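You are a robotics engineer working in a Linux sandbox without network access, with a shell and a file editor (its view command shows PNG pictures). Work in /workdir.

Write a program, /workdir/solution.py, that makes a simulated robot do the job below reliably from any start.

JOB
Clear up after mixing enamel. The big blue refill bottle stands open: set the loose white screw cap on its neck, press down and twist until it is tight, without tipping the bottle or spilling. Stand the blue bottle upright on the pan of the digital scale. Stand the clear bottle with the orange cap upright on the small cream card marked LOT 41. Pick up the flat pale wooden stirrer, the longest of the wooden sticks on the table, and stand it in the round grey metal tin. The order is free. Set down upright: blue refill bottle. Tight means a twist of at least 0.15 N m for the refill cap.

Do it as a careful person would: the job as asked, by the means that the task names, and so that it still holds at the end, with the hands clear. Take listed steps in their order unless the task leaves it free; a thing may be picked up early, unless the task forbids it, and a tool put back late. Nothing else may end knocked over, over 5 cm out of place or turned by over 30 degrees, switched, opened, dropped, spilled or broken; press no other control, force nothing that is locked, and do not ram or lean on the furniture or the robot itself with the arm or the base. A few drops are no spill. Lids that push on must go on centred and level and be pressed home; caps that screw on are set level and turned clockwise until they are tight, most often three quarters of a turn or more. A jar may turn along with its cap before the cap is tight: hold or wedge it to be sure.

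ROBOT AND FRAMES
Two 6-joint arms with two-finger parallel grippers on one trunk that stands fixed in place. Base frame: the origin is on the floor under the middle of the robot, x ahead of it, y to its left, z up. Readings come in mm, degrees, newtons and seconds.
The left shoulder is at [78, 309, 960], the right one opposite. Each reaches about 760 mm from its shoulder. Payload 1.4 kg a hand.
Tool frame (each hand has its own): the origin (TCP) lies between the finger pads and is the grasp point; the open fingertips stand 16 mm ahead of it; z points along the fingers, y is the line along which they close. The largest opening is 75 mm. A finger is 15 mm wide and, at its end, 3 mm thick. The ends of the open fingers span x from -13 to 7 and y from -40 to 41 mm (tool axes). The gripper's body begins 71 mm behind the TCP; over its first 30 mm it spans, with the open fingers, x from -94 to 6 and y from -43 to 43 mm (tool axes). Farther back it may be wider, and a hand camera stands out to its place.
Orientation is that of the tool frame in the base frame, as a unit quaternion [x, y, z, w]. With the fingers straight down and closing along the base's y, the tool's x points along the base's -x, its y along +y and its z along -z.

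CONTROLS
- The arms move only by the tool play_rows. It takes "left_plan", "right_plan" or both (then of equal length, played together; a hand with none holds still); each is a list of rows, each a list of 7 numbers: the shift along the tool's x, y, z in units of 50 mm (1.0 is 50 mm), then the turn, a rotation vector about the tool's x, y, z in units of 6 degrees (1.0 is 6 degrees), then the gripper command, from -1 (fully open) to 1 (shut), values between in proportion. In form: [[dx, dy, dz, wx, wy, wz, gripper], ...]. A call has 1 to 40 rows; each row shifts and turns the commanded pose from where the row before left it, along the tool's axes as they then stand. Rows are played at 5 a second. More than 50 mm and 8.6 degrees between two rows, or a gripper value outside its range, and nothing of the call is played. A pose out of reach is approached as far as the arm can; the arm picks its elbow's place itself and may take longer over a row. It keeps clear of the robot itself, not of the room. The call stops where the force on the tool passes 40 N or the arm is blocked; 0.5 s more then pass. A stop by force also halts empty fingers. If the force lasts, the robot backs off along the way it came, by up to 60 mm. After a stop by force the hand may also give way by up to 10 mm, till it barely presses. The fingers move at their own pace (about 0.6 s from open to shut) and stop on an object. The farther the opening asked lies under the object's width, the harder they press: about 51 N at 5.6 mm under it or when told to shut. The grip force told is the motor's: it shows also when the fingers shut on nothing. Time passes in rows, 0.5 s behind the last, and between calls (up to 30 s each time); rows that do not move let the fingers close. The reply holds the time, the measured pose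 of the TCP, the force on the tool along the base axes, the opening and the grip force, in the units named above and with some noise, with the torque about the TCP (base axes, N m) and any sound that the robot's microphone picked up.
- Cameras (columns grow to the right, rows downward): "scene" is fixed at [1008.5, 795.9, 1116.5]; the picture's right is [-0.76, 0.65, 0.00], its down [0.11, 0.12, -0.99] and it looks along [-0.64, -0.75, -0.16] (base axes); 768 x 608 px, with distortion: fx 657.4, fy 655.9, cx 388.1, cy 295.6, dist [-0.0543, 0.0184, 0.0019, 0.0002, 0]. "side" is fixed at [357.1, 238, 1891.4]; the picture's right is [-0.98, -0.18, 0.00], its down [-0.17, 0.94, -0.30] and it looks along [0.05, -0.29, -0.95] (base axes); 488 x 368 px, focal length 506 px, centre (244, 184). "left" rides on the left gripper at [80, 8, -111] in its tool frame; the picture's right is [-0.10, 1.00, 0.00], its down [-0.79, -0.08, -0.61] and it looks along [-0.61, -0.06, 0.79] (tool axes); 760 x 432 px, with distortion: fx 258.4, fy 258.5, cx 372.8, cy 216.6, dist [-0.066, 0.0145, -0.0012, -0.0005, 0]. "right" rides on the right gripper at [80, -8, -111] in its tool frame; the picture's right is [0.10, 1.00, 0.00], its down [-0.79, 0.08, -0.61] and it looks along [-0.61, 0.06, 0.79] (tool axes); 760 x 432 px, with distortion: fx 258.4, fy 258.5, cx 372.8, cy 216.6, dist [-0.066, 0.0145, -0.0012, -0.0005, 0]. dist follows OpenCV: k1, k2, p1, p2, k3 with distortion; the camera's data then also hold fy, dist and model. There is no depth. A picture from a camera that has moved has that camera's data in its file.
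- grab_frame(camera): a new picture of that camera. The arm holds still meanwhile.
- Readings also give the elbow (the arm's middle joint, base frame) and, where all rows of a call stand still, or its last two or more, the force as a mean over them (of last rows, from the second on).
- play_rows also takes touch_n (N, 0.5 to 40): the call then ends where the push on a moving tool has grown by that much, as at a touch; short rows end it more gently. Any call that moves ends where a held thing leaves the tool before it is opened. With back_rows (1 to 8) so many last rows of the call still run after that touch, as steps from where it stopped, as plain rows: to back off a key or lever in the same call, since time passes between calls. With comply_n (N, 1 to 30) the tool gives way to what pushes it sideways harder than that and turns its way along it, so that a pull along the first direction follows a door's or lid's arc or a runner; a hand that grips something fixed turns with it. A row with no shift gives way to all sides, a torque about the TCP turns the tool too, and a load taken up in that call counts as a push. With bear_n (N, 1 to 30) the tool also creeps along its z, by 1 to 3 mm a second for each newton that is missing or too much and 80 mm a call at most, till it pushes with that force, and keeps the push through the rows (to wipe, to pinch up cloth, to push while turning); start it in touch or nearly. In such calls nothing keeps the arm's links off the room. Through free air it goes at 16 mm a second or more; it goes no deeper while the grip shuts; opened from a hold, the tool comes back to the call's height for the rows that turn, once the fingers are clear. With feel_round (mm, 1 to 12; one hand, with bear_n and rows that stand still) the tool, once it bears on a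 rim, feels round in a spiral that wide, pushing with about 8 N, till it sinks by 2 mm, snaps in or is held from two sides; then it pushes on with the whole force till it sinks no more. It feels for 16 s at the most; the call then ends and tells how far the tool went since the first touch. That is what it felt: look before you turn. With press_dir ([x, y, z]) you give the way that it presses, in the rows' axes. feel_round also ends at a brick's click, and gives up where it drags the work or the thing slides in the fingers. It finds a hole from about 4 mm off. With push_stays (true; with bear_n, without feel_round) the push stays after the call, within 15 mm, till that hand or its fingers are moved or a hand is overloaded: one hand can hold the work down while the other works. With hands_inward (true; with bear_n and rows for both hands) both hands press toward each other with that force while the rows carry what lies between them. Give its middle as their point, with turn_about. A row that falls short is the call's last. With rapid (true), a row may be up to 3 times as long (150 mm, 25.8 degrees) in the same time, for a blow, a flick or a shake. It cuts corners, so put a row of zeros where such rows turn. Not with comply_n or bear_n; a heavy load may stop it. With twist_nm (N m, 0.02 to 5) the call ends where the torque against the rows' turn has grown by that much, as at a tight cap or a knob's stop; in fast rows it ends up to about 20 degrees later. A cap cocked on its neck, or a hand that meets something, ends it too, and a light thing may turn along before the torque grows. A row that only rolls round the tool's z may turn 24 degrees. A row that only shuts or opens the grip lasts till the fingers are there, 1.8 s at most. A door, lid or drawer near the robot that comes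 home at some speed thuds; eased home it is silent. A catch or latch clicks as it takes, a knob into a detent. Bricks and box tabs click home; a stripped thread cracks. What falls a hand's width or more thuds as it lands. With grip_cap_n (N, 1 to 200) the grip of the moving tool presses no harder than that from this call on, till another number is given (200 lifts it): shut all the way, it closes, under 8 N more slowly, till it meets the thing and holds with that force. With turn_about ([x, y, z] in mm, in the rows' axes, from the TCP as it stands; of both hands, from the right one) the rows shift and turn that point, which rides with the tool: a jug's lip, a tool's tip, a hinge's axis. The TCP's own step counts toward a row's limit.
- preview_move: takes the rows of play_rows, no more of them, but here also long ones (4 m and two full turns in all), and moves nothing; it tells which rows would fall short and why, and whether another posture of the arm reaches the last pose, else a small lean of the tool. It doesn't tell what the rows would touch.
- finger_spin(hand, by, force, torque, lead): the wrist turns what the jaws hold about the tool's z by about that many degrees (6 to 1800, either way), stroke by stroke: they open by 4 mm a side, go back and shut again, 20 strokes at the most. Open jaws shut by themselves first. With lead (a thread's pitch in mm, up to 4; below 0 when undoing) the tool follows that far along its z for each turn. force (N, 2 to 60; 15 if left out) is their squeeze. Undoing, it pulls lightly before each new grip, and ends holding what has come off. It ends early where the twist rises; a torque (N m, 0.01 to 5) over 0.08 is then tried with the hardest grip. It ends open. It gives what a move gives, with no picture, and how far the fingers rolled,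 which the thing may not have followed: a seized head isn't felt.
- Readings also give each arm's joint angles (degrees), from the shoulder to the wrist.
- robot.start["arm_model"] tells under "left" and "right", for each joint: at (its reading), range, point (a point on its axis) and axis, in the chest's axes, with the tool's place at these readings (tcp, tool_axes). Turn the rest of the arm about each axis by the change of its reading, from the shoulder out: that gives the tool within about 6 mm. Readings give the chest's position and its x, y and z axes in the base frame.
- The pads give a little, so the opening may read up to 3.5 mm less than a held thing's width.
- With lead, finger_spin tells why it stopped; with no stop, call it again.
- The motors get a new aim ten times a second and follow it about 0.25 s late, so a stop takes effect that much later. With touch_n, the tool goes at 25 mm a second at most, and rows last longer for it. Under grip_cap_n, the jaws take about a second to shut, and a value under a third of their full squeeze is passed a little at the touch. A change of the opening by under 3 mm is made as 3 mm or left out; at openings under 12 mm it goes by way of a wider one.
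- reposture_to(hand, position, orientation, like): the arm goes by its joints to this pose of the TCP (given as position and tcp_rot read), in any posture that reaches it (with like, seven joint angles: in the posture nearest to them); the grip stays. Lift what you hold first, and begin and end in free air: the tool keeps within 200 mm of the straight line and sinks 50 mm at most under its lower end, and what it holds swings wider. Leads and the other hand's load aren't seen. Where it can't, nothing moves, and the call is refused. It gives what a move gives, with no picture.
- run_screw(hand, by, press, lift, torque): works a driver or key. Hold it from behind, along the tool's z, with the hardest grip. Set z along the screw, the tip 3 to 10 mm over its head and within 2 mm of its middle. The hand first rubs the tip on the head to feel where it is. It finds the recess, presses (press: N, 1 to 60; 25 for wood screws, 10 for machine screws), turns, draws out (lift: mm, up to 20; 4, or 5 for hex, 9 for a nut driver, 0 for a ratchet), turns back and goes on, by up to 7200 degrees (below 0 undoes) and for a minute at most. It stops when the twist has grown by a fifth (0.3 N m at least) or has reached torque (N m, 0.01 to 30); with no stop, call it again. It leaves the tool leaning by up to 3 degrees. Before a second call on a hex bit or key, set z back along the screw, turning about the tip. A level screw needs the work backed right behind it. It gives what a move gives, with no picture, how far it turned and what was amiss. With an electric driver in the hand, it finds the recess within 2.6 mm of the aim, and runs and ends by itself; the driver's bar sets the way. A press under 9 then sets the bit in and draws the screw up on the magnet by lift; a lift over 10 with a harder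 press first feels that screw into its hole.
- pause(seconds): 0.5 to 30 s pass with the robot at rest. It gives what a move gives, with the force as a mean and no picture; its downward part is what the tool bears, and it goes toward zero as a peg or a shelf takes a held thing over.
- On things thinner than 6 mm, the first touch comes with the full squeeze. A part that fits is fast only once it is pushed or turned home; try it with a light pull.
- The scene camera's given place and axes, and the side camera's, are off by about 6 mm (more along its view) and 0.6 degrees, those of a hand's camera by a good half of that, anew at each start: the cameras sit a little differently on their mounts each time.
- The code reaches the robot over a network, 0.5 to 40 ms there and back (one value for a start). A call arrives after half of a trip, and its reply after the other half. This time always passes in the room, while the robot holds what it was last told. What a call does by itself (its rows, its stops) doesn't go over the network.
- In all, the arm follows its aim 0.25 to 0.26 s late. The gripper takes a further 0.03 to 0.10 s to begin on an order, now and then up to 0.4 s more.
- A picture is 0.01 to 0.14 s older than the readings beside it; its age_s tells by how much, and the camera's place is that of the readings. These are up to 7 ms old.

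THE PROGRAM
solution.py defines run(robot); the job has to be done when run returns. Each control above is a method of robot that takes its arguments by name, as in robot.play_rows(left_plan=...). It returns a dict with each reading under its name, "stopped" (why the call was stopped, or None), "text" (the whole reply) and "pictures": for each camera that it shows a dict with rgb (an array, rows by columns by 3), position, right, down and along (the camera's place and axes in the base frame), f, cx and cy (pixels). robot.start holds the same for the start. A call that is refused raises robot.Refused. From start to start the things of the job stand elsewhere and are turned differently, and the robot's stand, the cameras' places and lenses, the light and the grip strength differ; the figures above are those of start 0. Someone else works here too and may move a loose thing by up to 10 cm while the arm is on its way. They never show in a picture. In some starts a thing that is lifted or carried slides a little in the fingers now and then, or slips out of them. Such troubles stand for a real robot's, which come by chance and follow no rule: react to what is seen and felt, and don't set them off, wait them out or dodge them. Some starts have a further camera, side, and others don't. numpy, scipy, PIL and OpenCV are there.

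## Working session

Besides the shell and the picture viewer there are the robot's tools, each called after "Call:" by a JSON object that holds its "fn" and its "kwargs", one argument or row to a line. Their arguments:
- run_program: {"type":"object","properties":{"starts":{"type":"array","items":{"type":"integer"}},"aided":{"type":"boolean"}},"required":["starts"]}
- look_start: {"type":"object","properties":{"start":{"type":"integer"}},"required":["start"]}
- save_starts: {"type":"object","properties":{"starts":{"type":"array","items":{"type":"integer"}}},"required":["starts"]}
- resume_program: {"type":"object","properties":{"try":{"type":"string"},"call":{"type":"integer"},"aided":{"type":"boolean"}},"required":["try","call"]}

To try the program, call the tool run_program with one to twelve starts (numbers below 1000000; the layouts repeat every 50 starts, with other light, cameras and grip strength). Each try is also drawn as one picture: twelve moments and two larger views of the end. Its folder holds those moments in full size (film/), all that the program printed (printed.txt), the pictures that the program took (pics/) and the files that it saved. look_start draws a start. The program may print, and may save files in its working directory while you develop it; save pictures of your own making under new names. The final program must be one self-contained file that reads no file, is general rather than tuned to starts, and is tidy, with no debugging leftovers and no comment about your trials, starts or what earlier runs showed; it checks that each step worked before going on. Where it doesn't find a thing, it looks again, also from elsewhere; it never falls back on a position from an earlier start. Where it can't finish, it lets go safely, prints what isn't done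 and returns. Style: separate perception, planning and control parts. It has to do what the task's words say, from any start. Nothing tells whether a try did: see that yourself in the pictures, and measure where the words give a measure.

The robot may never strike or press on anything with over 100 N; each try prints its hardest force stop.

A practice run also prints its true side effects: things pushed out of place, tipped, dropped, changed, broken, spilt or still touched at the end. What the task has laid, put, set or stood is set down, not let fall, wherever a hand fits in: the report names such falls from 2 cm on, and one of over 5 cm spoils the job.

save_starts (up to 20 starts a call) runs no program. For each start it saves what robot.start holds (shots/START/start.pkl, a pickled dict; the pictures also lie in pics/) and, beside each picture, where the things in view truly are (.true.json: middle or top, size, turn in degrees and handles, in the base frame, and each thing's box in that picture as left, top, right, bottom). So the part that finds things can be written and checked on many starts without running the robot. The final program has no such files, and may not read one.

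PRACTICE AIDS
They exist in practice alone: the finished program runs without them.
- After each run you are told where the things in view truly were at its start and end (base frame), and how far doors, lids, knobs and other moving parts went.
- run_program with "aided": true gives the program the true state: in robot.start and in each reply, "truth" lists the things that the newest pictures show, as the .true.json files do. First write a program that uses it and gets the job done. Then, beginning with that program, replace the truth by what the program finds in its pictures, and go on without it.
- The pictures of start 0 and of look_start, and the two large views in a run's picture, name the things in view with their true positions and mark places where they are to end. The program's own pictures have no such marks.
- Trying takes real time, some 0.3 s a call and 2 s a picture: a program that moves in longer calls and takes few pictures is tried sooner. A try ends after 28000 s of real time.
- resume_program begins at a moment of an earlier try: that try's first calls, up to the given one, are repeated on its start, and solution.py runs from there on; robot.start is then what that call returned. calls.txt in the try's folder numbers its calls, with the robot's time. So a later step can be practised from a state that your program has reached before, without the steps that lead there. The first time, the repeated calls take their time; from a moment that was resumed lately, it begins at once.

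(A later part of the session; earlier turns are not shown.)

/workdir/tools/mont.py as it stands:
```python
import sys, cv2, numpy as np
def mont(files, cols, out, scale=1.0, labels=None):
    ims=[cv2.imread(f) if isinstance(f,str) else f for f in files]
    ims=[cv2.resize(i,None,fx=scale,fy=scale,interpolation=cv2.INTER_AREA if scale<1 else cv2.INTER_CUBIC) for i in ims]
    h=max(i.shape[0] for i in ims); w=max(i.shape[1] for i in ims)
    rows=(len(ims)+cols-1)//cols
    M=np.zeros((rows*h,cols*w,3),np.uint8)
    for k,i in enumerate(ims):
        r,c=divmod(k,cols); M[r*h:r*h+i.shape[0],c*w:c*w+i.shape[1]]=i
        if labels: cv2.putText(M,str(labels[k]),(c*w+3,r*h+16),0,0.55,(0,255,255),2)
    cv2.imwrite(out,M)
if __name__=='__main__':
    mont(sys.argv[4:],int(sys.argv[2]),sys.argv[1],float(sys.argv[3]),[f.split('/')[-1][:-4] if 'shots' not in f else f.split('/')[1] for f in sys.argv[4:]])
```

```bash
cd /workdir && cat src/30_things.py src/35_bench.py
```

```text
# ======================================================================================
# Perception: the things, found by their colour and then fitted by their outline
# ======================================================================================

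EDGE_REACH = 80


def rings(*profile):
    """Corner points of a round convex part, from pairs of radius and height."""
    rim = heading(np.linspace(0, 2 * np.pi, 48, endpoint=False))
    return np.vstack([at_height(radius * rim, z) for radius, z in profile])


def slab(length, width, corner, *heights):
    """Corner points of a box with rounded upright edges."""
    rim = heading((np.arange(32) + 0.5) * np.pi / 16)
    xy = np.sign(rim) * (np.array([length, width]) / 2 - corner) + corner * rim
    return np.vstack([at_height(xy, z) for z in heights])


def ramp(value, low, high):
    return np.clip((value - low) / (high - low), 0, 1)


def blueness(red, green, blue):
    return ramp((blue - np.maximum(red, green)) / (blue + 15), 0.15, 0.35)


def orangeness(red, green, blue):
    hue = (green - blue) / np.maximum(red - blue, 1)
    return ramp((red - blue) / (red + 15), 0.45, 0.6) * ramp(hue, 0.08, 0.18) * ramp(hue, 0.68, 0.55)


def whiteness(red, green, blue):
    return np.log(np.minimum(np.minimum(red, green), blue) + 10)


def creaminess(red, green, blue):
    return np.log(red + green + 20)


def woodiness(red, green, blue):
    hue = (green - blue) / np.maximum(red - blue, 1)
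    return ramp((red - blue) / (red + 15), 0.15, 0.4) * ramp(hue, 0.35, 0.5) * np.log(np.maximum(red + green, 80) / 80)


def darkness(red, green, blue):
    return -np.log(np.maximum(np.maximum(red, green), blue) + 10)


def smoothness(red, green, blue):
    grey = np.log(red + green + blue + 30)
    specks = cv2.GaussianBlur(grey, (0, 0), 1.0) - cv2.GaussianBlur(grey, (0, 0), 2.2)
    return ramp(cv2.blur(np.abs(specks), (5, 5)), 0.016, 0.004)


class Shape:
    """A kind of thing; its frame has its origin in the middle of its foot.

    `parts` are convex, the lowest first. `slices` are level cuts through it that show its
    `tint` by at least `contrast` more than what lies around them.
    """

    def __init__(self, name, parts, tint, slices, contrast, least=0.07, yaws=1):
        self.name, self.parts, self.tint, self.slices = name, parts, tint, slices
        self.contrast, self.least, self.yaws = contrast, least, yaws
        self.points = np.vstack(parts)
        self.height = self.points[:, 2].max()
        self.radius = norm(self.points[:, :2], axis=1).max()

    def distance(self, frame, points):
        """How far points are from the upright cylinder or box that holds the thing."""
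        local = (points - frame[:3, 3]) @ frame[:3, :3]
        if self.yaws == 1:
            aside = np.hypot(local[..., 0], local[..., 1]) - self.radius
        else:
            aside = (np.abs(local[..., :2]) - self.points[:, :2].max(0)).max(-1)
        above = local[..., 2] - self.height
        return np.where((aside > 0) & (above > 0), np.hypot(aside, above), np.maximum(aside, above))

    def balls(self, frame):
        """Balls (x, y, z, radius) along the thing's longest axis."""
        if self.yaws == 1:
            radius, ends = self.radius, np.outer([self.radius, self.height - self.radius], UP)
        else:
            radius, ends = self.points[:, 1].max(), self.points[:, 0].max() * np.array([[-1, 0, 0], [1, 0, 0]])
        ends = ends if self.height > self.radius or self.yaws > 1 else np.outer([8, 8], UP)
        centres = np.linspace(*ends, 1 + int(norm(ends[1] - ends[0]) / 15))
        return np.column_stack([place(frame, centres), np.full(len(centres), radius)])

    def outline(self, view, frame):
        """Own points on the visible outline, their pixels and the outward normals there."""
        found, covers = [], []
        for part in self.parts[::-1]:
            pixels = view.project(place(frame, part))
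            order = cv2.convexHull(pixels, returnPoints=False)[:, 0]
            order = np.append(order, order[0])
            along = np.concatenate([[0], np.cumsum(norm(np.diff(part[order], axis=0), axis=1))])
            marks = np.arange(0, along[-1], max(along[-1] / 90, 2.0))
            points, ahead = (np.transpose([np.interp(marks + lead, along, c) for c in part[order].T])
                             for lead in (0.0, 0.2))
            here = view.project(place(frame, points))
            tangents = unit(view.project(place(frame, ahead)) - here + 1e-9)
            free = [all(cv2.pointPolygonTest(cover, tuple(map(float, p)), True) < -1 for cover in covers) for p in here]
            found.append(np.hstack([points, here, tangents[:, ::-1] * [1, -1]])[free])
            covers.append(pixels[order])
        return np.split(np.vstack(found), [3, 5], axis=1)


BOTTLE_PARTS = [rings((24, 0), (28, 4.5), (28, 94.5), (14, 115.5)), rings((15, 115.5), (15, 117))]
BOTTLE_SLICES = [rings((26, 3)), rings((27, 92))]
OPEN_BOTTLE = Shape("blue bottle", BOTTLE_PARTS + [rings((11.7, 117), (11.7, 133)), rings((10.3, 133))],
                    blueness, BOTTLE_SLICES, 0.25)
BOTTLE = Shape("blue bottle", BOTTLE_PARTS + [rings((15, 120), (15, 136))], blueness, BOTTLE_SLICES, 0.25)
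CAP = Shape("white cap", [rings((15, 0.5), (15, 16)), rings((15, 16))], whiteness, [rings((15, 16))], 0.25)
HARDENER = Shape("clear bottle", [rings((19, 1), (19, 74.5), (11, 92)), rings((13.3, 92.5), (13.3, 110.7))],
                 orangeness, [rings((13.5, 110)), rings((13.5, 98))], 0.3)
TIN = Shape("tin", [rings((25.7, 0), (25.7, 70)), rings((24.4, 70))], darkness, [rings((25, 70))], 0.3)
CARD = Shape("card", [slab(130, 90, 0.1, 0.5)], creaminess, [slab(130, 90, 0.1, 0.5)], 0.15, yaws=24)
SCALE = Shape("scale", [slab(220, 169, 21, 17.5)], smoothness, [slab(212, 162, 20, 18)], 0.3, yaws=24)
STIRRER = Shape("stirrer", [slab(139, 8.2, 0.1, 2.5, 3.5)], woodiness, [slab(140, 9, 0.1, 3)], 0.25, yaws=60)


def level_picture(views, tint, grid, z):
    """The views' mean tint on the level z, and where any of them shows it."""
    total, weight = np.zeros(grid.shape, np.float32), np.zeros(grid.shape, np.float32)
    coarse = Grid(grid.low + 1.5 * grid.cell, grid.xy(grid.shape) + 2 * grid.cell, 4 * grid.cell)
    points = at_height(coarse.points(), z)
    for view in views:
        offsets = points - view.eye
        steep = -offsets[..., 2] / norm(offsets, axis=-1)
        worth = ramp(steep, 0.3, 0.55) * (place(inverse(view.pose), points)[..., 2] > 30) / norm(offsets, axis=-1)
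        fine = cv2.resize(np.dstack([view.project(points), worth]).astype(np.float32), None, fx=4, fy=4)
        fine = fine[:grid.shape[0], :grid.shape[1]]
        pixels = np.ascontiguousarray(fine[..., :2])
        worth = fine[..., 2] * cv2.remap(view.open, pixels, None, cv2.INTER_NEAREST)
        total += worth * cv2.remap(view.tinted(tint), pixels, None, cv2.INTER_LINEAR)
        weight += worth
    return total / np.maximum(weight, 1e-6), (weight > 1e-3).astype(np.float32)


def candidates(shape, views, level, region, count):
    """The poses in a convex region at which the shape's slices stand out most, with their contrast."""
    margin = shape.radius + 15
    grid = Grid(region.min(0) - margin, region.max(0) + margin, np.clip(shape.radius / 25, 2.0, 4.0))
    half = int(margin / grid.cell)
    patch = Grid([-half * grid.cell] * 2, [(half + 0.5) * grid.cell] * 2, grid.cell)
    band = cv2.getStructuringElement(cv2.MORPH_ELLIPSE, (9, 9))
    yaws = np.arange(shape.yaws) * np.pi / shape.yaws
    scores = np.zeros((shape.yaws,) + grid.shape, np.float32)
    for cut in shape.slices:
        tint, shown = level_picture(views, shape.tint, grid, level + cut[0, 2])
        for k, yaw in enumerate(yaws):
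            inner = patch.filled(cut @ turn(2, yaw).T)
            outer = cv2.dilate(inner, band) - inner
            inner = cv2.erode(inner, np.ones((3, 3))) if inner.sum() > 500 else inner
            means = []
            for kernel in (inner / inner.sum(), outer / outer.sum()):
                share = cv2.filter2D(shown, -1, kernel)
                means.append(np.where(share > 0.45, cv2.filter2D(tint * shown, -1, kernel) / (share + 1e-6), np.nan))
            scores[k] += np.nan_to_num(means[0] - means[1]) / len(shape.slices)
    best, found = scores.max(0) * grid.filled(region), []
    while len(found) < count and best.max() > shape.contrast:
        row, column = np.unravel_index(best.argmax(), best.shape)
        frame = pose(turn(2, yaws[scores[:, row, column].argmax()]), at_height(grid.xy([row, column]), level))
        found.append((frame, float(best[row, column])))
        cv2.circle(best, (int(column), int(row)), int(max(30, shape.radius / 2) / grid.cell), 0, -1)
    return found


def edge_profiles(shape, view, frame, spans):
    """Edge strength across the outline, and how each outline point moves with the thing."""
    points, pixels, normals = shape.outline(view, frame)
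    moved = view.project(place(frame @ nudge(0.01 * np.diag(spans)), points))
    slopes = ((moved - pixels) * normals).sum(-1).T / 0.01
    across = pixels[:, None] + normals[:, None] * (np.arange(-EDGE_REACH - 1, EDGE_REACH + 2)[:, None] / 2)
    across = across.astype(np.float32)
    colours = cv2.remap(view.tinted(), across, None, cv2.INTER_LINEAR, borderMode=cv2.BORDER_REPLICATE)
    shown = cv2.remap(view.open, across, None, cv2.INTER_NEAREST) > 0
    steps = norm(colours[:, 2:] - colours[:, :-2], axis=-1)
    strength = np.where(shown[:, 1:-1], steps / (steps + 0.12), 0.25)
    usable = shown[:, EDGE_REACH - 3:EDGE_REACH + 6].all(1)
    return strength[usable].astype(np.float32), slopes[usable], len(points)


def fit_outline(shape, views, frame, spans):
    """Shift and turn a thing within `spans` till its outline lies on the pictures' edges.

    Returns its pose, how clearly the edges stand out there and how many outlines' worth was seen.
    """
    trials = np.random.default_rng(0).uniform(-1, 1, (900, 6)) * (np.asarray(spans) > 0)
    trials[0] = 0
    spacing = 2 / len(trials) ** (1 / np.count_nonzero(spans))
    for part in (1.0, 0.5, 0.25, 0.1, 0.04):
        seen = [edge_profiles(shape, view, frame, part * spans) for view in views]
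        strength, slopes = (np.vstack([one[k] for one in seen]) for k in (0, 1))
        if len(strength) < 12:
            return frame, 0.0, 0.0
        blur = max(0.5, 0.5 * spacing * float(np.median(norm(slopes, axis=1))))
        smooth = cv2.GaussianBlur(strength, (2 * int(3 * blur) + 1, 1), blur)
        places = np.clip(EDGE_REACH + 2 * trials @ slopes.T, 0, 2 * EDGE_REACH).astype(np.float32)
        rows = np.broadcast_to(np.arange(len(slopes), dtype=np.float32), places.shape)
        scores = cv2.remap(smooth, places, np.ascontiguousarray(rows), cv2.INTER_LINEAR).mean(1)
        frame = frame @ nudge(trials[scores.argmax()] * part * spans)
    beside = np.median(strength[:, EDGE_REACH - 30:EDGE_REACH + 31].mean(0))
    return frame, float(scores.max() - beside), sum(len(one[0]) / one[2] for one in seen)


def best_views(shape, views, frame, count=5):
    """The views that show most of a thing, nearest first."""
    points = place(frame, shape.points[::4])
    worth = [view.sample(points)[1].mean() ** 2 * (view.focal[0] / norm(view.eye - points.mean(0))) for view in views]
    return [views[k] for k in np.argsort(worth)[::-1][:count] if worth[k] > 0.35 * max(worth) > 0]


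def around(xy, radius):
    return np.asarray(xy)[:2] + rings((radius, 0))[:, :2]


def find(shape, views, level, region, count=8):
    """The pose of the thing that stands or lies at this level in a convex region, or None."""
    spans = np.array([7, 7, 0, 0, 0, radians(6) * (shape.yaws > 1)])
    best, most = None, shape.least
    for frame, contrast in candidates(shape, views, level, region, count):
        frame, clarity, _ = fit_outline(shape, best_views(shape, views, frame), frame, spans)
        trace("   cand", shape.name, frame[:3, 3], "%.2f %.2f = %.3f" % (clarity, contrast, clarity * contrast))
        if clarity * contrast > most:
            best, most = frame, clarity * contrast
    return best
# ======================================================================================
# Perception: the table top and whatever else stands on it
# ======================================================================================

UNSEEN_HEIGHT = 150.0


def bare_table(views, grid, level):
    """For each view, the cells where its specks match those of another view: bare table."""
    points, slopes = at_height(grid.points(), level), []
    for view in views:
        shade, shown = view.sample(points, view.tinted(creaminess))
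        shown &= norm(points[..., :2] - view.eye[:2], axis=-1) < 2.6 * (view.eye[2] - level)
        down, across = np.gradient(cv2.GaussianBlur(shade, (0, 0), 0.7))
        slope = (down + 1j * across).astype(np.complex64)
        slopes.append(slope / (np.abs(slope) + 0.003) * shown)
    bare = np.zeros((len(views),) + grid.shape, np.uint8)
    for a, first in enumerate(views):
        for b, second in enumerate(views[:a]):
            if norm(first.eye - second.eye) > 40:
                alike = cv2.blur((slopes[a] * slopes[b].conj()).real, (9, 9))
                both = slopes[a] * slopes[b]
                one_way = np.hypot(cv2.blur(both.real, (9, 9)), cv2.blur(both.imag, (9, 9)))
                alike = ((alike - 0.6 * one_way) > 0.42).astype(np.uint8)
                alike = cv2.morphologyEx(alike, cv2.MORPH_OPEN, np.ones((5, 5), np.uint8))
                bare[a] |= alike
                bare[b] |= alike
    disc = cv2.getStructuringElement(cv2.MORPH_ELLIPSE, (11, 11))
    return np.array([cv2.erode(cv2.dilate(seen, np.ones((3, 3))), disc, borderValue=0) for seen in bare])


def table_outline(bare, grid):
    """The corners of the convex table top, as far as it was seen."""
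    seen = cv2.morphologyEx(bare.max(0), cv2.MORPH_CLOSE, np.ones((15, 15), np.uint8))
    _, labels, stats, _ = cv2.connectedComponentsWithStats(seen)
    cells = np.argwhere(labels == 1 + stats[1:, cv2.CC_STAT_AREA].argmax()).astype(np.int32)
    return grid.xy(cv2.convexHull(cells)[:, 0])


class Bench:
    """Where the job's things are, and how much room the rest of the table leaves."""

    EXTENT = ([-100, -850], [950, 850])
    CELL = 6.0
    OVERSIZE = 6.0

    def __init__(self, views, level, bases):
        self.level, self.bases = level, np.array(bases)[:, :2]
        self.grid = Grid(*self.EXTENT, self.CELL)
        self.places = {}
        fine = Grid(*self.EXTENT, 2.0)
        bare = bare_table(views, fine, level)
        self.top = table_outline(bare, fine)
        self.heights = self.carved(views, bare, fine)
        self.inland = ndimage.distance_transform_edt(self.grid.filled(self.top), self.CELL)
        self.field = None

    def carved(self, views, bare, fine):
        """How tall something may be on each cell, given that no sight line to bare table is blocked."""
        heights, xy = np.full(self.grid.shape, UNSEEN_HEIGHT), self.grid.points()
        for view, seen in zip(views, bare):
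            above = view.eye[2] - self.level
            for z in np.arange(0.0, UNSEEN_HEIGHT, 3.0):
                behind = view.eye[:2] + (xy - view.eye[:2]) * above / (above - z)
                heights[(heights > z) & (seen[fine.index(behind)] > 0)] = z
        return heights

    def map_clutter(self):
        """Turn the heights, less what the things found explain, into distances to the clutter."""
        xy, heights = self.grid.points(), self.heights.copy()
        for shape, frame in self.places.values():
            heights[shape.distance(frame, at_height(xy, self.level)) < 14 + shape.height / 8] = 0
        hull = self.grid.filled(np.vstack([self.top, self.bases])) > 0
        heights[hull & (self.inland < 20) & (ndimage.distance_transform_edt(hull, self.CELL) > 30)] = 0
        heights[~hull & (norm(xy[..., None, :] - self.bases, axis=-1).min(-1) > 450)] = 400
        heights = ndimage.grey_opening(heights, size=(3, 3))
        heights[(xy[..., 0] < 160) & (np.abs(xy[..., 1]) < 440)] = 108
        heights[norm(xy, axis=-1) < 60] = 400
        self.clutter = heights
        free = np.arange(1, 60) * self.CELL > heights[..., None]
        self.field = ndimage.distance_transform_edt(free, self.CELL).astype(np.float32) + self.OVERSIZE

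    def note(self, shape, frame):
        self.places[shape.name] = shape, frame

    def where(self, shape):
        if shape.name not in self.places:
            raise Setback(f"the {shape.name} was not found")
        return self.places[shape.name][1]

    def room(self, points, but=()):
        """How far points are from the clutter and from the things, but for those named."""
        layer = np.clip(np.rint((points[..., 2] - self.level) / self.CELL) - 1, 0, self.field.shape[2] - 1)
        room = self.field[(*self.grid.index(points), layer.astype(int))]
        for name, (shape, frame) in self.places.items():
            if name not in but:
                room = np.minimum(room, shape.distance(frame, points))
        return room
```

```bash
cd /workdir && cat src/40_planning.py src/50_control.py
```

```text
# ======================================================================================
# Planning: grasps, places and ways that are in reach and leave room to everything else
# ======================================================================================

Move = namedtuple("Move", "hand take leave cost")
Grip = namedtuple("Grip", "height opening width force standoff")

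GRIPS = {
    BOTTLE.name: Grip(height=80, opening=75, width=55, force=28, standoff=95),
    HARDENER.name: Grip(height=60, opening=68, width=37, force=22, standoff=90),
    CAP.name: Grip(height=16, opening=52, width=28.5, force=25, standoff=60),
    STIRRER.name: Grip(height=0, opening=26, width=8, force=30, standoff=60),
}
NO_LOAD = np.zeros((0, 4))
STROKE = radians(np.linspace(-75, 75, 7))
NECK_HEIGHT = 133.0
TWIST_HEIGHT = 138.0
TWIST_OPENING = 44.0
HOLD_STANDOFF = 80.0
STICK_GRIP = 56.0
STICK_ENTRY = 85.0


def back(poses, distance):
    """Tool poses drawn back along the fingers."""
    return poses @ shift(z=-distance)


def raised(poses, height):
    return pose(poses[..., :3, :3], poses[..., :3, 3] + np.multiply.outer(height, UP))


def cheapest(costs, what):
    index = np.unravel_index(np.argmin(costs), np.shape(costs))
    if not np.isfinite(np.asarray(costs)[index]):
        raise Setback(f"no arm finds room {what}")
    return index


def polyline(corners, count):
    """Points along legs between corners (second last axis), `count` to a leg."""
    parts = np.arange(1, count + 1)[:, None] / count
    legs = corners[..., :-1, None, :] * (1 - parts) + corners[..., 1:, None, :] * parts
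    return np.concatenate([corners[..., :1, :], legs.reshape(*corners.shape[:-2], -1, corners.shape[-1])], -2)


class Planner:
    """Rates candidate poses by the arm's leeway and by the room around it, and picks the best."""

    def __init__(self, hands, bench):
        self.hands, self.bench = hands, bench

    def other(self, hand):
        return next(other for other in self.hands.values() if other is not hand)

    def room(self, hand, angles, opening, load=NO_LOAD, but=(), low=True, beside=None):
        """The least distance from an arm to the table, the things and the other arm.

        With `low`, the fingertips and the load are meant to come near the table. `beside` holds
        the other arm's balls, if it has to be reckoned with.
        """
        centres, radii = hand.balls(angles, opening, load)
        tips = np.flatnonzero(np.vstack([gripper_balls(opening), load])[:, 2] > -20)
        above = centres[..., 2] - self.bench.level
        above[..., tips] += 30 * low
        room = np.minimum(self.bench.room(centres, but), above)
        if beside is not None:
            theirs, sizes = beside
            near = np.all((centres > theirs.min(0) - 130) & (centres < theirs.max(0) + 130), -1)
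            room[near] = np.minimum(room[near], (cdist(centres[near], theirs) - sizes).min(1))
        return (room - radii).min(-1)

    def strain(self, hand, angles, opening, wanted=25.0, **options):
        """What speaks against these angles; infinite where the arm can't take them."""
        leeway = hand.arm.leeway(angles)
        cost, reached = np.full(leeway.shape, np.inf), leeway > 2
        room = self.room(hand, angles[reached], opening, **options)
        cramped = (4 * np.maximum(1 - room / wanted, 0)) ** 2 + (np.maximum(14 - leeway[reached], 0) / 6) ** 2
        cost[reached] = np.where(room > -3, cramped, np.inf)
        return cost

    def cost(self, hand, poses, opening, **options):
        return self.strain(hand, hand.angles_for(poses), opening, **options)

    def approach_cost(self, hand, poses, shape, onto=()):
        """The cost of coming to these grasps along the fingers, and of lifting from there."""
        grip = GRIPS[shape.name]
        stages = [poses, back(poses, grip.standoff / 2), back(poses, grip.standoff), raised(poses, 25.0)]
        return self.cost(hand, np.array(stages), grip.opening, but=[shape.name, *onto]).max(0)

    def grasps_around(self, hand, shape, foot, tilts, onto=()):
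        """Grasps of a round thing for each tilt (rows) and swing about it (columns), with their costs."""
        swings, tilts = radians(np.arange(-120, 121, 15)), radians(tilts)[:, None]
        azimuths = bearing(foot[:2] - hand.arm.base[:2]) + swings
        if shape is CAP:
            poses = raised(back(aim(foot, azimuths, tilts), 8), 8 * np.cos(tilts) + 7 * np.sin(tilts))
        else:
            poses = aim(foot + GRIPS[shape.name].height * UP, azimuths, tilts)
        awkward = (swings / radians(70)) ** 2 + ((tilts - radians(5)) / radians(30)) ** 2
        return poses, self.approach_cost(hand, poses, shape, onto) + awkward

    def move(self, shape, goal, onto=()):
        """The hand and the tool poses with which to take a round thing and stand it at a point."""
        tilts = np.arange(0, 41, 5) if shape is CAP else np.arange(-10, 61, 10)
        moves = []
        for hand in self.hands.values():
            takes, take_costs = self.grasps_around(hand, shape, self.bench.where(shape)[:3, 3], tilts)
            leaves, leave_costs = self.grasps_around(hand, shape, goal, tilts, onto)
            moves += [Move(hand, takes[k, take.argmin()], leaves[k, leave.argmin()], take.min() + leave.min())
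                      for k, (take, leave) in enumerate(zip(take_costs, leave_costs))]
        return moves[cheapest([move.cost for move in moves], f"to move the {shape.name}")[0]]

    def leave(self, hand, shape, goal, onto=()):
        """The tool pose that stands a round thing, as it lies in the hand, upright at a point."""
        foot = hand.pose @ hand.held
        swing = wrapped(bearing(hand.pose[:2, 1]) - np.pi / 2 - bearing(foot[:2, 3] - hand.arm.base[:2]))
        turns = radians(np.arange(-120, 121, 15))
        azimuths = bearing(goal[:2] - hand.arm.base[:2]) + turns
        across = hand.held[:3, :3].T @ [0, 1, 0]
        poses = pose(turn(2, azimuths + np.pi / 2 - bearing(across)), goal) @ inverse(hand.held)
        costs = self.approach_cost(hand, poses, shape, onto) + (turns / radians(70)) ** 2 + np.abs(turns - swing) / 4
        return poses[cheapest(costs, f"to set the {shape.name} down")]

    def carry(self, hand, shape, start, leave):
        """Angles along a low way on which a held thing stays upright, ending a little above `leave`."""
        first, last = start[:3, 3], leave[:3, 3]
        length, ahead = norm(last[:2] - first[:2]), heading(bearing(last - first))
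        part, aside, lift = combinations([0.0, 0.3, 0.55, 0.8], np.arange(-180, 181, 60), [20, 45, 80, 125, 160])
        via = first[:2] + np.outer(part * length, ahead) + np.outer(aside, [-ahead[1], ahead[0]])
        low, high = first[2] + lift, np.maximum(first[2] + lift, last[2] + 20)
        corners = np.stack([at_height(np.tile(first[:2], (len(via), 1)), low), at_height(via, low),
                            at_height(via, high), at_height(np.tile(last[:2], (len(via), 1)), high),
                            np.tile(last + 20 * UP, (len(via), 1))], 1)
        points = polyline(corners, 8)
        steps = norm(np.diff(points, axis=1), axis=-1)
        done = np.cumsum(np.pad(steps, ((0, 0), (1, 0))), 1) / (steps.sum(1, keepdims=True) + 1e-6)
        radial = bearing(points[..., :2] - hand.arm.base[:2])
        level = [wrapped(bearing(end[:2, 1]) - np.pi / 2 - bearing(end[:2, 3] - hand.arm.base[:2]))
                 for end in (start, leave)]
        turned = radial + level[0] + done * (level[1] - level[0]) + np.pi / 2 - bearing(leave[:2, 1])
        angles = hand.angles_for(pose(turn(2, turned) @ leave[:3, :3], points))
        other = self.other(hand)
        costs = self.strain(hand, angles, hand.opening, 18.0, load=hand.load, but=[shape.name],
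                            beside=other.balls(other.angles))
        costs = costs.max(1) + costs.mean(1) + (steps * (points[:, 1:, 2] - first[2] + 40)).sum(1) / 6000
        costs[self.bench.inland[self.bench.grid.index(via)] < np.minimum(40, np.abs(aside))] = np.inf
        return angles[cheapest(costs, f"to carry the {shape.name}")]

    def travel(self, hand, target, opening=None):
        """Angles along a way from where the hand is to a tool pose, up over everything on the table."""
        ends = np.array([hand.angles, hand.angles_for(target)])
        if hand.arm.leeway(ends[1]) < 0:
            raise Setback("a pose is out of reach")
        height, pull = combinations([0, 130, 190, 250], [0, 50, 110, 170])
        stops = []
        for angles in ends:
            tool = hand.pose_at(angles)
            inward = at_height(np.outer(pull, unit(hand.arm.base[:2] - tool[:2, 3])), 0.0)
            lift = np.maximum(self.bench.level + height - tool[2, 3], 0)
            found = hand.angles_for(raised(pose(tool[:3, :3], tool[:3, 3] + inward), lift))
            found = np.vstack([angles, found[hand.arm.leeway(found) > 2]])
            stops.append(np.unique(found.round(4), axis=0))
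        one, two = combinations(*[np.arange(len(found)) for found in stops])
        paths = polyline(np.stack(np.broadcast_arrays(ends[0], stops[0][one], stops[1][two], ends[1]), 1), 8)
        other = self.other(hand)
        room = self.room(hand, paths, max(hand.opening, opening or 0), hand.load, hand.holding, False,
                         other.balls(other.angles))
        points = hand.arm.forward(paths)[..., :3, 3]
        steps = norm(np.diff(points, axis=1), axis=-1) + 100 * np.abs(np.diff(paths, axis=1)).max(-1)
        skimming = ramp(points[:, 1:, 2] - self.bench.level, 190, 120) * norm(np.diff(points[..., :2], axis=1), axis=-1)
        costs = (steps * (1 + (np.maximum(50 - room[:, 1:], 0) / 12) ** 2) + 2 * skimming).sum(1)
        costs[room.min(1) < min(8, room[0, 0] - 3, room[0, -1] - 3)] = np.inf
        return paths[cheapest(costs, "for a way")]

    def holds(self, holder, spots):
        """Side grasps, camera up, that hold the bottle at each spot while its cap is twisted."""
        swings = radians(np.r_[-90:-49:4, 50:91:4])
        azimuths = bearing(spots[:, None, :2] - holder.arm.base[:2]) + swings
        poses = aim(spots[:, None] + 82 * UP, azimuths, radians(68)) @ pose(turn(2, np.pi), [0, 0, -5])
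        stages = np.array([poses, raised(poses, HOLD_STANDOFF)])
        return poses, self.cost(holder, stages, FULL_OPENING, wanted=20.0, but=[BOTTLE.name, CAP.name]).max(0)

    def strokes(self, capper, spots):
        """Tool poses of a clockwise stroke on the cap of a bottle at each spot."""
        azimuths = bearing(spots[:, None, :2] - capper.arm.base[:2]) - STROKE
        return aim(spots[:, None] + TWIST_HEIGHT * UP, azimuths, 0.0)

    def twist_costs(self, capper, spots):
        poses = self.strokes(capper, spots)
        stages = np.concatenate([poses[:, ::3], raised(poses[:, :1], 40.0), raised(poses[:, -1:], 40.0)], 1)
        return self.cost(capper, stages, TWIST_OPENING, but=[BOTTLE.name, CAP.name]).max(1)

    def twist(self, spot):
        """Which hand twists the cap of the bottle at this spot, and the grasp with which the other holds it."""
        plans = []
        for capper in self.hands.values():
            holder = self.other(capper)
            (poses,), (costs,) = self.holds(holder, spot[None])
            costs += self.twist_costs(capper, spot[None])
            centres, radii = capper.balls(capper.angles_for(self.strokes(capper, spot[None])[0]), TWIST_OPENING)
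            beside = centres.reshape(-1, 3), np.tile(radii, len(centres))
            costs += self.cost(holder, poses, 56, wanted=15.0, but=[BOTTLE.name, CAP.name], beside=beside)
            plans.append((capper, poses[costs.argmin()], costs.min()))
        return plans[cheapest([plan[2] for plan in plans], "to twist the cap")[0]]

    def work_spot(self):
        """Where the bottle should stand to be capped: where it is, or the nearest better place."""
        bench, here = self.bench, self.bench.where(BOTTLE)[:3, 3]
        spots = at_height(bench.grid.points()[::3, ::3][bench.inland[::3, ::3] > 45], bench.level)
        spots = spots[norm(spots[:, None, :2] - bench.bases, axis=-1).max(1) < 620]
        room = np.min([bench.room(spots + z * UP, [BOTTLE.name]) for z in (30, 60)], 0)
        flat = np.min([shape.distance(frame, spots) for name, (shape, frame) in bench.places.items()
                       if name != BOTTLE.name], 0)
        spots = np.vstack([here, spots[(flat > 50) & (room > 30)]])
        costs = np.min([self.twist_costs(capper, spots) + self.holds(self.other(capper), spots)[1].min(1)
                        for capper in self.hands.values()], 0)
        detours = np.r_[0, 5 + norm(spots[1:] - here, axis=1) / 100]
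        order = np.argsort(costs + detours)[:12]
        costs = [self.capping_cost(spots[k]) + detours[k] for k in order]
        return spots[order[cheapest(costs, "to work on the bottle")]]

    def capping_cost(self, spot):
        """What it takes to bring the bottle to a spot, and to put its cap on and twist it there."""
        shape, frame = self.bench.places[BOTTLE.name]
        try:
            cost = self.move(shape, spot).cost / 2 if norm(spot - frame[:3, 3]) > 1 else 0
            self.bench.note(shape, shift(*spot))
            return cost + self.twist(spot)[2] + self.move(CAP, spot + NECK_HEIGHT * UP, [BOTTLE.name]).cost / 2
        except Setback:
            return np.inf
        finally:
            self.bench.note(shape, frame)

    def stick_entries(self, hand, held):
        """Tool poses that have the stirrer, as it lies in the hand, deep in the tin; with costs and ways out."""
        tipward = -np.sign(inverse(held)[0, 3])
        lean, toward, spin = combinations(radians([0, 7, 13, 18]), radians(np.arange(0, 360, 30)),
                                          radians(np.arange(0, 360, 15)))
        axes = turn(2, toward) @ turn(1, lean) @ turn(2, spin - toward) @ turn(1, tipward * np.pi / 2)
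        outward = -tipward * axes[:, :, 0]
        middle = self.bench.where(TIN)[:3, 3] + 40 * UP + outward * (70 - 31)
        poses = pose(axes, middle) @ inverse(held)
        above = pose(poses[:, :3, :3], poses[:, :3, 3] + STICK_ENTRY * outward)
        costs = self.cost(hand, np.array([poses, above, back(poses, 45)]), 30, but=[STIRRER.name]).max(0)
        return poses, above, costs + (lean / radians(9)) ** 2

    def stick_move(self):
        """The hand and the grasp, near one end, with which the lying stirrer can be stood in the tin."""
        frame, moves = self.bench.where(STIRRER), []
        for hand in self.hands.values():
            for end, tilt, flip in zip(*combinations([0, np.pi], radians(np.arange(10, 46, 5)), [0, np.pi])):
                azimuth = bearing(frame[:2, 0]) + end
                corner = np.array([7.0 * np.cos(flip), 0, 16])
                point = frame[:3, 3] - STICK_GRIP * at_height(heading(azimuth), 0.0)
                take = aim(point, azimuth, tilt) @ shift(*-corner) @ pose(turn(2, flip), np.zeros(3))
                cost = self.approach_cost(hand, take[None], STIRRER)[0]
                if np.isfinite(cost):
                    poses, _, costs = self.stick_entries(hand, inverse(take) @ frame)
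                    moves.append(Move(hand, take, poses[costs.argmin()], cost + costs.min()))
        return moves[cheapest([move.cost for move in moves] + [np.inf], "to move the stirrer")[0]]

    def viewpoints(self, hand, point, tilt=15.0, toward=None):
        """Tool poses from which a hand's camera sees a point, the best first."""
        swing, tilts, distance = combinations(radians(np.arange(-60, 61, 20)), radians(np.arange(0, 61, 12)),
                                              [110, 160, 220, 300, 400])
        azimuths = bearing(point[:2] - hand.arm.base[:2]) + swing
        poses = aim(point, azimuths, tilts) @ pose(np.eye(3), -np.outer(distance, UP))
        other = self.other(hand)
        theirs, sizes = other.balls(other.angles)
        costs = self.cost(hand, poses, hand.opening, wanted=60.0, low=False, beside=(theirs, sizes))
        costs += distance / 60 + (swing / radians(50)) ** 2 + ((degrees(tilts) - tilt) / 20) ** 2
        costs += 20 * ramp(poses[:, 2, 3] - self.bench.level, 160, 100)
        eyes = place(poses, [[80, 0, -111]])
        sights = point + (eyes - point) * np.linspace(0.2, 1, 9)[:, None]
        hidden = (cdist(sights.reshape(-1, 3), theirs) - sizes).min(1).reshape(len(poses), -1).min(1)
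        costs += 8 * ramp(np.minimum(hidden, self.bench.room(sights).min(1)), 20, 0)
        if toward is not None:
            costs += 6 * np.sin(azimuths - toward) ** 2
        order = np.argsort(costs)[:np.isfinite(costs).sum()]
        return poses[order], costs[order]
# ======================================================================================
# Control: one hand, moved in true poses
# ======================================================================================

class Rig:
    """The robot with its newest readings, its two hands and their calibration."""

    def __init__(self, robot):
        self.robot, self.readings = robot, robot.start
        chest = np.array(robot.start["chest position"])
        arms = {side: Arm(robot.start["arm_model"][side], chest) for side in SIDES}
        self.hands = {side: Hand(self, side, arms[side]) for side in SIDES}
        self.fixed_cameras = [name for name in robot.start["pictures"] if name not in SIDES]
        views = [View(robot.start["pictures"][side], side, hand.angles) for side, hand in self.hands.items()]
        self.calibration = Calibration(arms, views)

    def call(self, control, **arguments):
        try:
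            reply = getattr(self.robot, control)(**arguments)
        except self.robot.Refused as refusal:
            raise Setback(f"{control} was refused: {refusal}") from None
        if "left_position" in reply:
            self.readings = reply
        return reply

    def look(self, camera):
        """A new view, with what the robot's own arms hide masked out."""
        picture = self.call("grab_frame", camera=camera)["pictures"][camera]
        own = self.hands.get(camera)
        view = View(picture, camera, own.angles) if own else View(picture)
        if own:
            view.pose = self.calibration.camera(camera, own.angles)
            margin = 20 if self.calibration.map_points is None else 4
            for corners in gripper_hulls(own.opening):
                view.cover(place(own.pose, corners), margin)
        for hand in self.hands.values():
            if hand is not own:
                view.cover_balls(*hand.balls(hand.angles))
        if own and self.calibration.map_points is not None:
            view.located = self.calibration.locate(view)
        return view


class Hand:
    """One arm. Its `angles` are as read; its poses are true ones, by the calibration."""

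    def __init__(self, rig, side, arm):
        self.rig, self.side, self.arm = rig, side, arm
        self.command = -1.0
        self.shape = self.held = None

    def reading(self, name):
        return self.rig.readings[f"{self.side}_{name}"]

    @property
    def angles(self):
        return self.arm.angles(self.reading("joint angles"))

    @property
    def opening(self):
        return self.reading("gripper_width")

    @property
    def holding(self):
        return [self.shape.name] if self.shape else []

    @property
    def load(self):
        return self.shape.balls(self.held) if self.shape else NO_LOAD

    def error(self, angles):
        return self.rig.calibration.error(self.side, angles)

    @property
    def pose(self):
        angles = self.angles
        rounding = place(self.arm.stand, self.reading("position") - self.arm.base) - self.arm.forward(angles)[:3, 3]
        return shift(*rounding) @ self.pose_at(angles)

    def pose_at(self, angles):
        return self.arm.forward(angles + self.error(angles))

    def angles_for(self, poses):
        true = self.arm.backward(poses)
        return true - self.error(true - self.error(true))

    def balls(self, angles, opening=None, load=None):
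        fingers = gripper_balls(self.opening if opening is None else opening)
        return arm_balls(self.arm, angles + self.error(angles), np.vstack([fingers, self.load if load is None else load]))

    def play(self, steps, **options):
        """Play steps (shift and rotation vector each); returns why it was stopped, or None."""
        rows = [[*map(float, step / spread(50, 6)), self.command] for step in steps]
        for k in range(0, len(rows), 40):
            stopped = self.rig.call("play_rows", **{f"{self.side}_plan": rows[k:k + 40]}, **options)["stopped"]
            if stopped:
                return stopped
        return None

    def follow(self, path, pace=30.0, **options):
        """Go along a fine path of angles, easing in and out, at up to `pace` mm a row."""
        poses = self.arm.forward(path)
        steps = gap(poses[:-1], poses[1:])
        effort = np.max([norm(steps[:, :3], axis=1), degrees(norm(steps[:, 3:], axis=1)) * 5,
                         degrees(np.abs(np.diff(path, axis=0)).max(1)) * 3], axis=0)
        done = np.concatenate([[0], np.cumsum(effort + 1e-6)])
        count = int(np.ceil(done[-1] / pace))
        sizes = np.minimum(1, np.minimum(np.arange(count + 2) + 1, count + 2 - np.arange(count + 2)) / 3)
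        marks = np.concatenate([[0], np.cumsum(sizes) / sizes.sum()]) if count > 1 else np.array([0.0, 1.0])
        poses = self.arm.forward(np.array([np.interp(marks * done[-1], done, joint) for joint in path.T]).T)
        return self.play(gap(poses[:-1], poses[1:]), **options)

    def line_to(self, target, pace=15.0, **options):
        """Move the tool straight to a true pose."""
        path = self.angles_for(straight(self.pose, target, 24))
        return self.follow(path, pace, **options)

    def settle(self, target, within=0.7, angle=0.5, tries=6):
        """Work off what friction leaves between the tool and a true pose; returns the miss in mm."""
        for attempt in range(tries + 1):
            miss = gap(self.pose, target)
            if attempt == tries or (norm(miss[:3]) < within and degrees(norm(miss[3:])) < angle):
                break
            if self.line_to(straight(self.pose, target, 5)[4]):
                break
        return norm(gap(self.pose, target)[:3])

    def rest(self, rows=2):
        return self.play(np.zeros((rows, 6)))

    def open_to(self, width):
        self.command = 1 - 2 * width / FULL_OPENING
        self.play(np.zeros((1, 6)))

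    def shut(self, force):
        self.command = 1.0
        self.play(np.zeros((1, 6)), grip_cap_n=force)
        self.rest()
```

```bash
cd /workdir; cat dev/util.py dev/load.py dev/bench0.py dev/plan0.py
```

```text
import pickle, time
LOG=open('log.txt','w')
def log(*a):
    print(*[np.round(x,1) if isinstance(x,(np.ndarray,float)) else x for x in a],file=LOG,flush=True)
def truth(rig,name,cams=('left','right','side','scene')):
    for c in cams:
        for t in rig.robot.grab_frame(camera=c)['truth']:
            if t['name']==name: return {k:v for k,v in t.items() if k not in('box','size','name')}
def show(tag,h):
    r=h.rig.readings; s=h.side
    log(tag,r['time'],h.pose[:3,3],'z',degrees(h.pose[:2,2]),'roll',degrees(h.angles[5]),'F',r.get(s+'_mean force',r[s+'_wrist_force']),'M',r[s+'_ft_torque'],'w',r[s+'_gripper_width'],r[s+'_grip_force'],r['stopped'] or '',[ (k,v) for k,v in r.items() if not k.startswith(('left','right','chest')) and k not in('text','time','stopped','truth','pictures','arm_model')])
def jmove(h,T,pace=35):
    q=h.angles_for(T); assert h.arm.leeway(q)>0,(degrees(q),h.arm.leeway(q))
    return h.follow(np.linspace(h.angles,q,40),pace)
SURVEY=[(-60,300,0,-20,1020),(-25,330,10,30,1000),(5,280,-5,0,1000),(8,440,25,-30,1000),(25,340,0,50,965),(32,500,35,20,1020),(52,350,-3,-35,970)]
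def survey(rig):
    views=[]
    for side,h in rig.hands.items():
        sg=1 if side=='right' else -1
        for az,r,tilt,roll,z in SURVEY[::sg]:
            az=radians(sg*az); T=aim(at_height(h.arm.base[:2]+r*heading(az),z),az,radians(tilt))@pose(turn(2,radians(roll*sg)),[0,0,0])
            jmove(h,T); h.rest(); views.append(rig.look(side))
        az=radians(-sg*45); jmove(h,aim(at_height(h.arm.base[:2]+220*heading(az),1020),az,0))
    views+=[rig.look(c) for c in rig.fixed_cameras]
    t=time.process_time(); rig.calibration.fit(views); c=rig.calibration
    log('fit',time.process_time()-t,c.table,len(c.map_points))
    for s in SIDES: log(s,degrees(c.offsets[s]),gap(c.told_mounts[s],c.mounts[s])/spread(1,1))
    return views

def truth0(name):
    import glob,json,os
    n=int(os.getcwd().split('start')[-1])%50
    for d in glob.glob('/workdir/shots/*'):
        if int(d.split('/')[-1])%50==n:
            for f in glob.glob(d+'/pics/*.true.json'):
                for t in json.load(open(f))['things']:
                    if t['name']==name: return t
def keep(rig,views):
    pickle.dump([v.__dict__|{'specks':None,'tints':{}} for v in views],open('views.pkl','wb'))
    pickle.dump({k:v for k,v in rig.calibration.__dict__.items() if k!='arms'}|{'bases':{s:h.arm.stand for s,h in rig.hands.items()}},open('cal.pkl','wb'))
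def restore(robot,run):
    st=pickle.load(open('/workdir/shots/%d/start.pkl'%(int(run.split('start')[-1])%50),'rb'))
    now=robot.start; robot.start=st; rig=Rig(robot); rig.readings=now
    rig.calibration.__dict__.update(pickle.load(open('/workdir/cache/cal%s.pkl'%run.split('start')[-1] if run[:3] in('008','010') else '/workdir/runs/'+run+'/cal.pkl','rb')))
    for s,h in rig.hands.items(): h.arm.stand=rig.calibration.bases[s]
    for s,h in rig.hands.items(): h.command=1. if now[s+'_grip_force']>4 else 1-2*h.opening/75
    return rig
def near(xy,r=130): return np.asarray(xy)[:2]+rings((r,0))[:,:2]
def see(rig,shape,views,xy):
    F=find(shape,views,rig.calibration.table,near(xy),3); f=max(F,key=lambda a:a[0]*a[2]); log('see',shape.name,f[3][:3,3],np.round(f[:3],2).tolist()); return f[3]
def upright(frame):
    z=frame[:3,2]; return degrees(np.arccos(z[2]))
def dump(name,shape,view,frame,size=400):
    P,px,nn=shape.outline(view,frame); c=(px.max(0)+px.min(0))/2; r=(px.max(0)-px.min(0)).max()/2*1.3; k=size/2/r
    im=cv2.warpAffine(view.rgb,np.array([[k,0,size/2-k*c[0]],[0,k,size/2-k*c[1]]]),(size,size),flags=cv2.INTER_CUBIC)
    for p in (px-c)*k+size/2:
        x,y=np.rint(p).astype(int)
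        if 0<=x<size-1 and 0<=y<size-1: im[y:y+2,x:x+2]=(255,0,0)
    cv2.imwrite(name+'.png',im[...,::-1])
def show(tag,h):
    r=h.rig.readings; s=h.side
    log(tag,r['time'],h.pose[:3,3],'z',degrees(h.pose[:2,2]),'roll',degrees(h.angles[5]),'F',np.array(r.get(s+'_mean force',r[s+'_wrist_force'])),'M',r[s+'_ft_torque'],'w',r[s+'_gripper_width'],r[s+'_grip_force'],r['stopped'] or '',*[ (k,v) for k,v in r.items() if not k.startswith(('left','right','chest')) and k not in('text','time','stopped','truth','pictures','arm_model')])
def tr(rig,cam='left'):
    T={t['name']:t for t in rig.robot.grab_frame(camera=cam)['truth']}
    log('   true',*[f"{k[-6:]} {T[k]['centre']} yaw {T[k]['yaw']} tilt {T[k]['tilt']}" for k in('refill cap','blue refill bottle') if k in T])
import sys,pickle,json,glob,time; sys.path.insert(0,'/workdir'); sys.path.insert(0,'/workdir/tools')
import types
S=types.ModuleType('S'); exec(compile('\n\n'.join(open(f).read() for f in sorted(glob.glob('/workdir/src/*.py'))),'S','exec'),S.__dict__)
globals().update({k:v for k,v in S.__dict__.items() if not k.startswith('__')})
from mont import mont
np.set_printoptions(suppress=True,precision=1,linewidth=160)
def load_views(f):
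    out=[]
    for d in pickle.load(open(f,'rb')):
        v=View.__new__(View); v.__dict__.update({k:x for k,x in d.items() if k!='specks'}); v.tints={}; out.append(v)
    return out
def start(n): 
    import os
    return pickle.load(open('/workdir/shots/%d/start.pkl'%(n if os.path.exists('/workdir/shots/%d'%n) else n%50),'rb'))
def arms_of(st): return {s:Arm(st['arm_model'][s],np.array(st['chest position'])) for s in SIDES}
def start_views(st):
    A=arms_of(st); return [View(st['pictures'][s],s,A[s].angles(st[s+'_joint angles'])) for s in SIDES]
def truth0(n):
    th={}
    for k in (n%50,)+tuple(int(x.split('/')[-1]) for x in glob.glob('/workdir/shots/*') if int(x.split('/')[-1])%50==n%50):
        for f in glob.glob(f'/workdir/shots/{k}/pics/*.true.json'):
            for t in json.load(open(f))['things']: th[t['name']]=t
    return th
import os
def survey_of(n):
    f=f'/workdir/cache/cal{n}.pkl'
    if not os.path.exists(f): f=sorted(glob.glob(f'/workdir/runs/*_start{n}/cal.pkl'))[-1]
    return load_views(f.replace('cal','views')), pickle.load(open(f,'rb'))
SURVEYED=[0,1,3,5,6,8,13,14,20,26,29,30,47]
def save(name,rgb): cv2.imwrite(f'/workdir/view/{name}.png',np.ascontiguousarray(np.clip(rgb,0,255).astype(np.uint8)[...,::-1]))

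def truth_xy(n):
    T=truth0(n); o={}
    pan=np.array(T['digital scale pan']['top'][:2]); a=radians(T['digital scale pan']['yaw']-90); R=turn(2,a)[:2,:2]
    o['blue bottle']=T['blue refill bottle']['centre'][:2]; o['white cap']=T['refill cap']['centre'][:2] if 'refill cap' in T else pan+R@[-22,210]
    o['clear bottle']=T['hardener bottle']['centre'][:2]; o['tin']=T['stick tin']['centre'][:2]; o['card']=T['lot card']['centre'][:2]
    o['scale']=pan+R@[18,0]; o['stirrer']=T['wooden stirrer']['centre'][:2]
    return {k:np.array(v,float) for k,v in o.items()}
def overlay(shape,v,frame,size=300,R=None,pad=1.25):
    P,px,nn=shape.outline(v,frame); c=(px.max(0)+px.min(0))/2; r=R or (px.max(0)-px.min(0)).max()/2*pad; k=size/2/r
    im=cv2.warpAffine(v.rgb,np.array([[k,0,size/2-k*c[0]],[0,k,size/2-k*c[1]]]),(size,size),flags=cv2.INTER_CUBIC)
    for p in (px-c)*k+size/2:
        x,y=np.rint(p).astype(int)
        if 0<=x<size-1 and 0<=y<size-1: im[y:y+2,x:x+2]=(255,0,0) if shape is not HARDENER else (0,255,0)
    return im
import sys; sys.path.insert(0,'/workdir/dev')
from load import *
def bench_of(n):
    f=f'/workdir/cache/bench{n}.pkl'
    A=arms_of(start(n))
    if os.path.exists(f):
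        b=Bench.__new__(Bench); d=pickle.load(open(f,'rb')); b.__dict__.update(d); b.grid=Grid(*b.EXTENT,b.CELL)
        b.places={k:(SH[k],v) for k,v in d['places'].items()}
    else:
        views,c=survey_of(n); b=Bench(views,c['table'],[A[s].base for s in SIDES])
        for sh in SH.values(): b.places[sh.name]=(sh,find(sh,views,b.level,b.top))
        pickle.dump(b.__dict__|{'grid':None,'places':{k:v[1] for k,v in b.places.items()}},open(f,'wb'))
    b.map_clutter(); return b
SH={s.name:s for s in (OPEN_BOTTLE,CAP,HARDENER,TIN,CARD,SCALE,STIRRER)}
def picture(b,k=2):
    h=b.clutter; im=cv2.applyColorMap(np.clip(h*1.6,0,255).astype(np.uint8),cv2.COLORMAP_VIRIDIS)[...,::-1]; im[h>200]=(200,100,100); im=cv2.resize(im,None,fx=k,fy=k,interpolation=cv2.INTER_NEAREST).copy()
    px=lambda p:np.rint(((p[:,:2]-b.grid.low)/b.CELL+.5)[:,::-1]*k).astype(np.int32)
    for sh,f in b.places.values(): cv2.polylines(im,[cv2.convexHull(px(place(f,sh.points)))],True,(255,255,255))
    cv2.polylines(im,[px(b.top)],True,(255,0,0)); b.px=px
    return im
if __name__=='__main__':
    ims=[]
    for n in SURVEYED:
        t=time.time(); b=bench_of(n); ims.append(picture(b)[::-1,::-1]); print(n,round(time.time()-t,1),end='; ')
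    save('a',np.vstack([np.hstack(ims[k:k+3]) for k in (0,3,6,9)]))
import sys; sys.path.insert(0,'/workdir/dev')
from bench0 import *
class Fake:
    def __init__(s,st): s.start=st
def rig_of(n):
    rig=Rig(Fake(start(n))); return rig
def put(h,T,w=75):
    q=h.angles_for(T); r=np.zeros(7); r[Arm.JOINTS]=degrees((q-h.arm.zero)*h.arm.signs)
    h.rig.readings=dict(h.rig.readings); h.rig.readings.update({h.side+'_joint angles':r,h.side+'_position':h.arm.forward(q)[:3,3],h.side+'_gripper_width':w})
def park(rig):
    for s,h in rig.hands.items():
        az=radians(45 if s=='left' else -45); put(h,aim(at_height(h.arm.base[:2]+220*heading(az),1020),az,0)); h.shape=None
def desc(h,T): 
    q=h.angles_for(T); return '%s t%.0f r%.0f y%.0f lee%.0f'%(h.side[0],degrees(np.arccos(-T[2,2])),degrees(q[5]),degrees(q[4]),h.arm.leeway(q))
def do(P,rig,sh,goal,out):
    onto=[BOTTLE.name]*(sh is CAP); m=P.move(sh,goal,onto); h=m.hand; P.travel(h,back(m.take,GRIPS[sh.name].standoff))
    put(h,m.take,GRIPS[sh.name].width); h.shape=sh; h.held=inverse(m.take)@P.bench.where(sh)
    L=P.leave(h,sh,goal,onto); path=P.carry(h,sh,m.take,L); pts=h.arm.forward(path)[:,:3,3]
    out.append('%s c%.1f %s>%s up%.0f len%.0f room%.0f'%(sh.name[:5],m.cost,desc(h,m.take),desc(h,L)[2:],pts[:,2].max()-m.take[2,3],norm(np.diff(pts,axis=0),axis=1).sum(),P.room(h,path,h.opening,h.load,h.holding).min()))
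    P.bench.note(sh,shift(*goal)); park(rig)
def test(n,b):
    rig=rig_of(n); park(rig); P=Planner(rig.hands,b); out=[]; t=time.time()
    try:
        here=b.where(BOTTLE)[:3,3]; spot=P.work_spot(); out.append('%d spot %s from %s'%(n,spot[:2].round(),here[:2].round())+' c%.1f'%P.capping_cost(here))
        if norm(spot-here)>1: do(P,rig,OPEN_BOTTLE,spot,out)
        do(P,rig,CAP,spot+133*UP,out); del b.places[CAP.name]
        c,H,cost=P.twist(spot); hd=P.other(c); P.travel(hd,raised(H,HOLD_STANDOFF)); out.append('hold c%.1f %s'%(cost,desc(hd,H)))
        do(P,rig,BOTTLE,b.where(SCALE)[:3,3]+18*UP,out)
        do(P,rig,HARDENER,b.where(CARD)[:3,3],out)
        m=P.stick_move(); S=m.leave@inverse(m.take)@b.where(STIRRER); out.append('stick c%.1f %s>%s lean%.0f'%(m.cost,desc(m.hand,m.take),desc(m.hand,m.leave)[2:],degrees(np.arccos(abs(S[2,0])))))
    except Setback as e: out.append('FAIL '+str(e))
    print(' | '.join(out),'%.0fs'%(time.time()-t),flush=True)
if __name__=='__main__':
    for n in map(int,sys.argv[1:]) if sys.argv[1:] else SURVEYED: test(n,bench_of(n))
```

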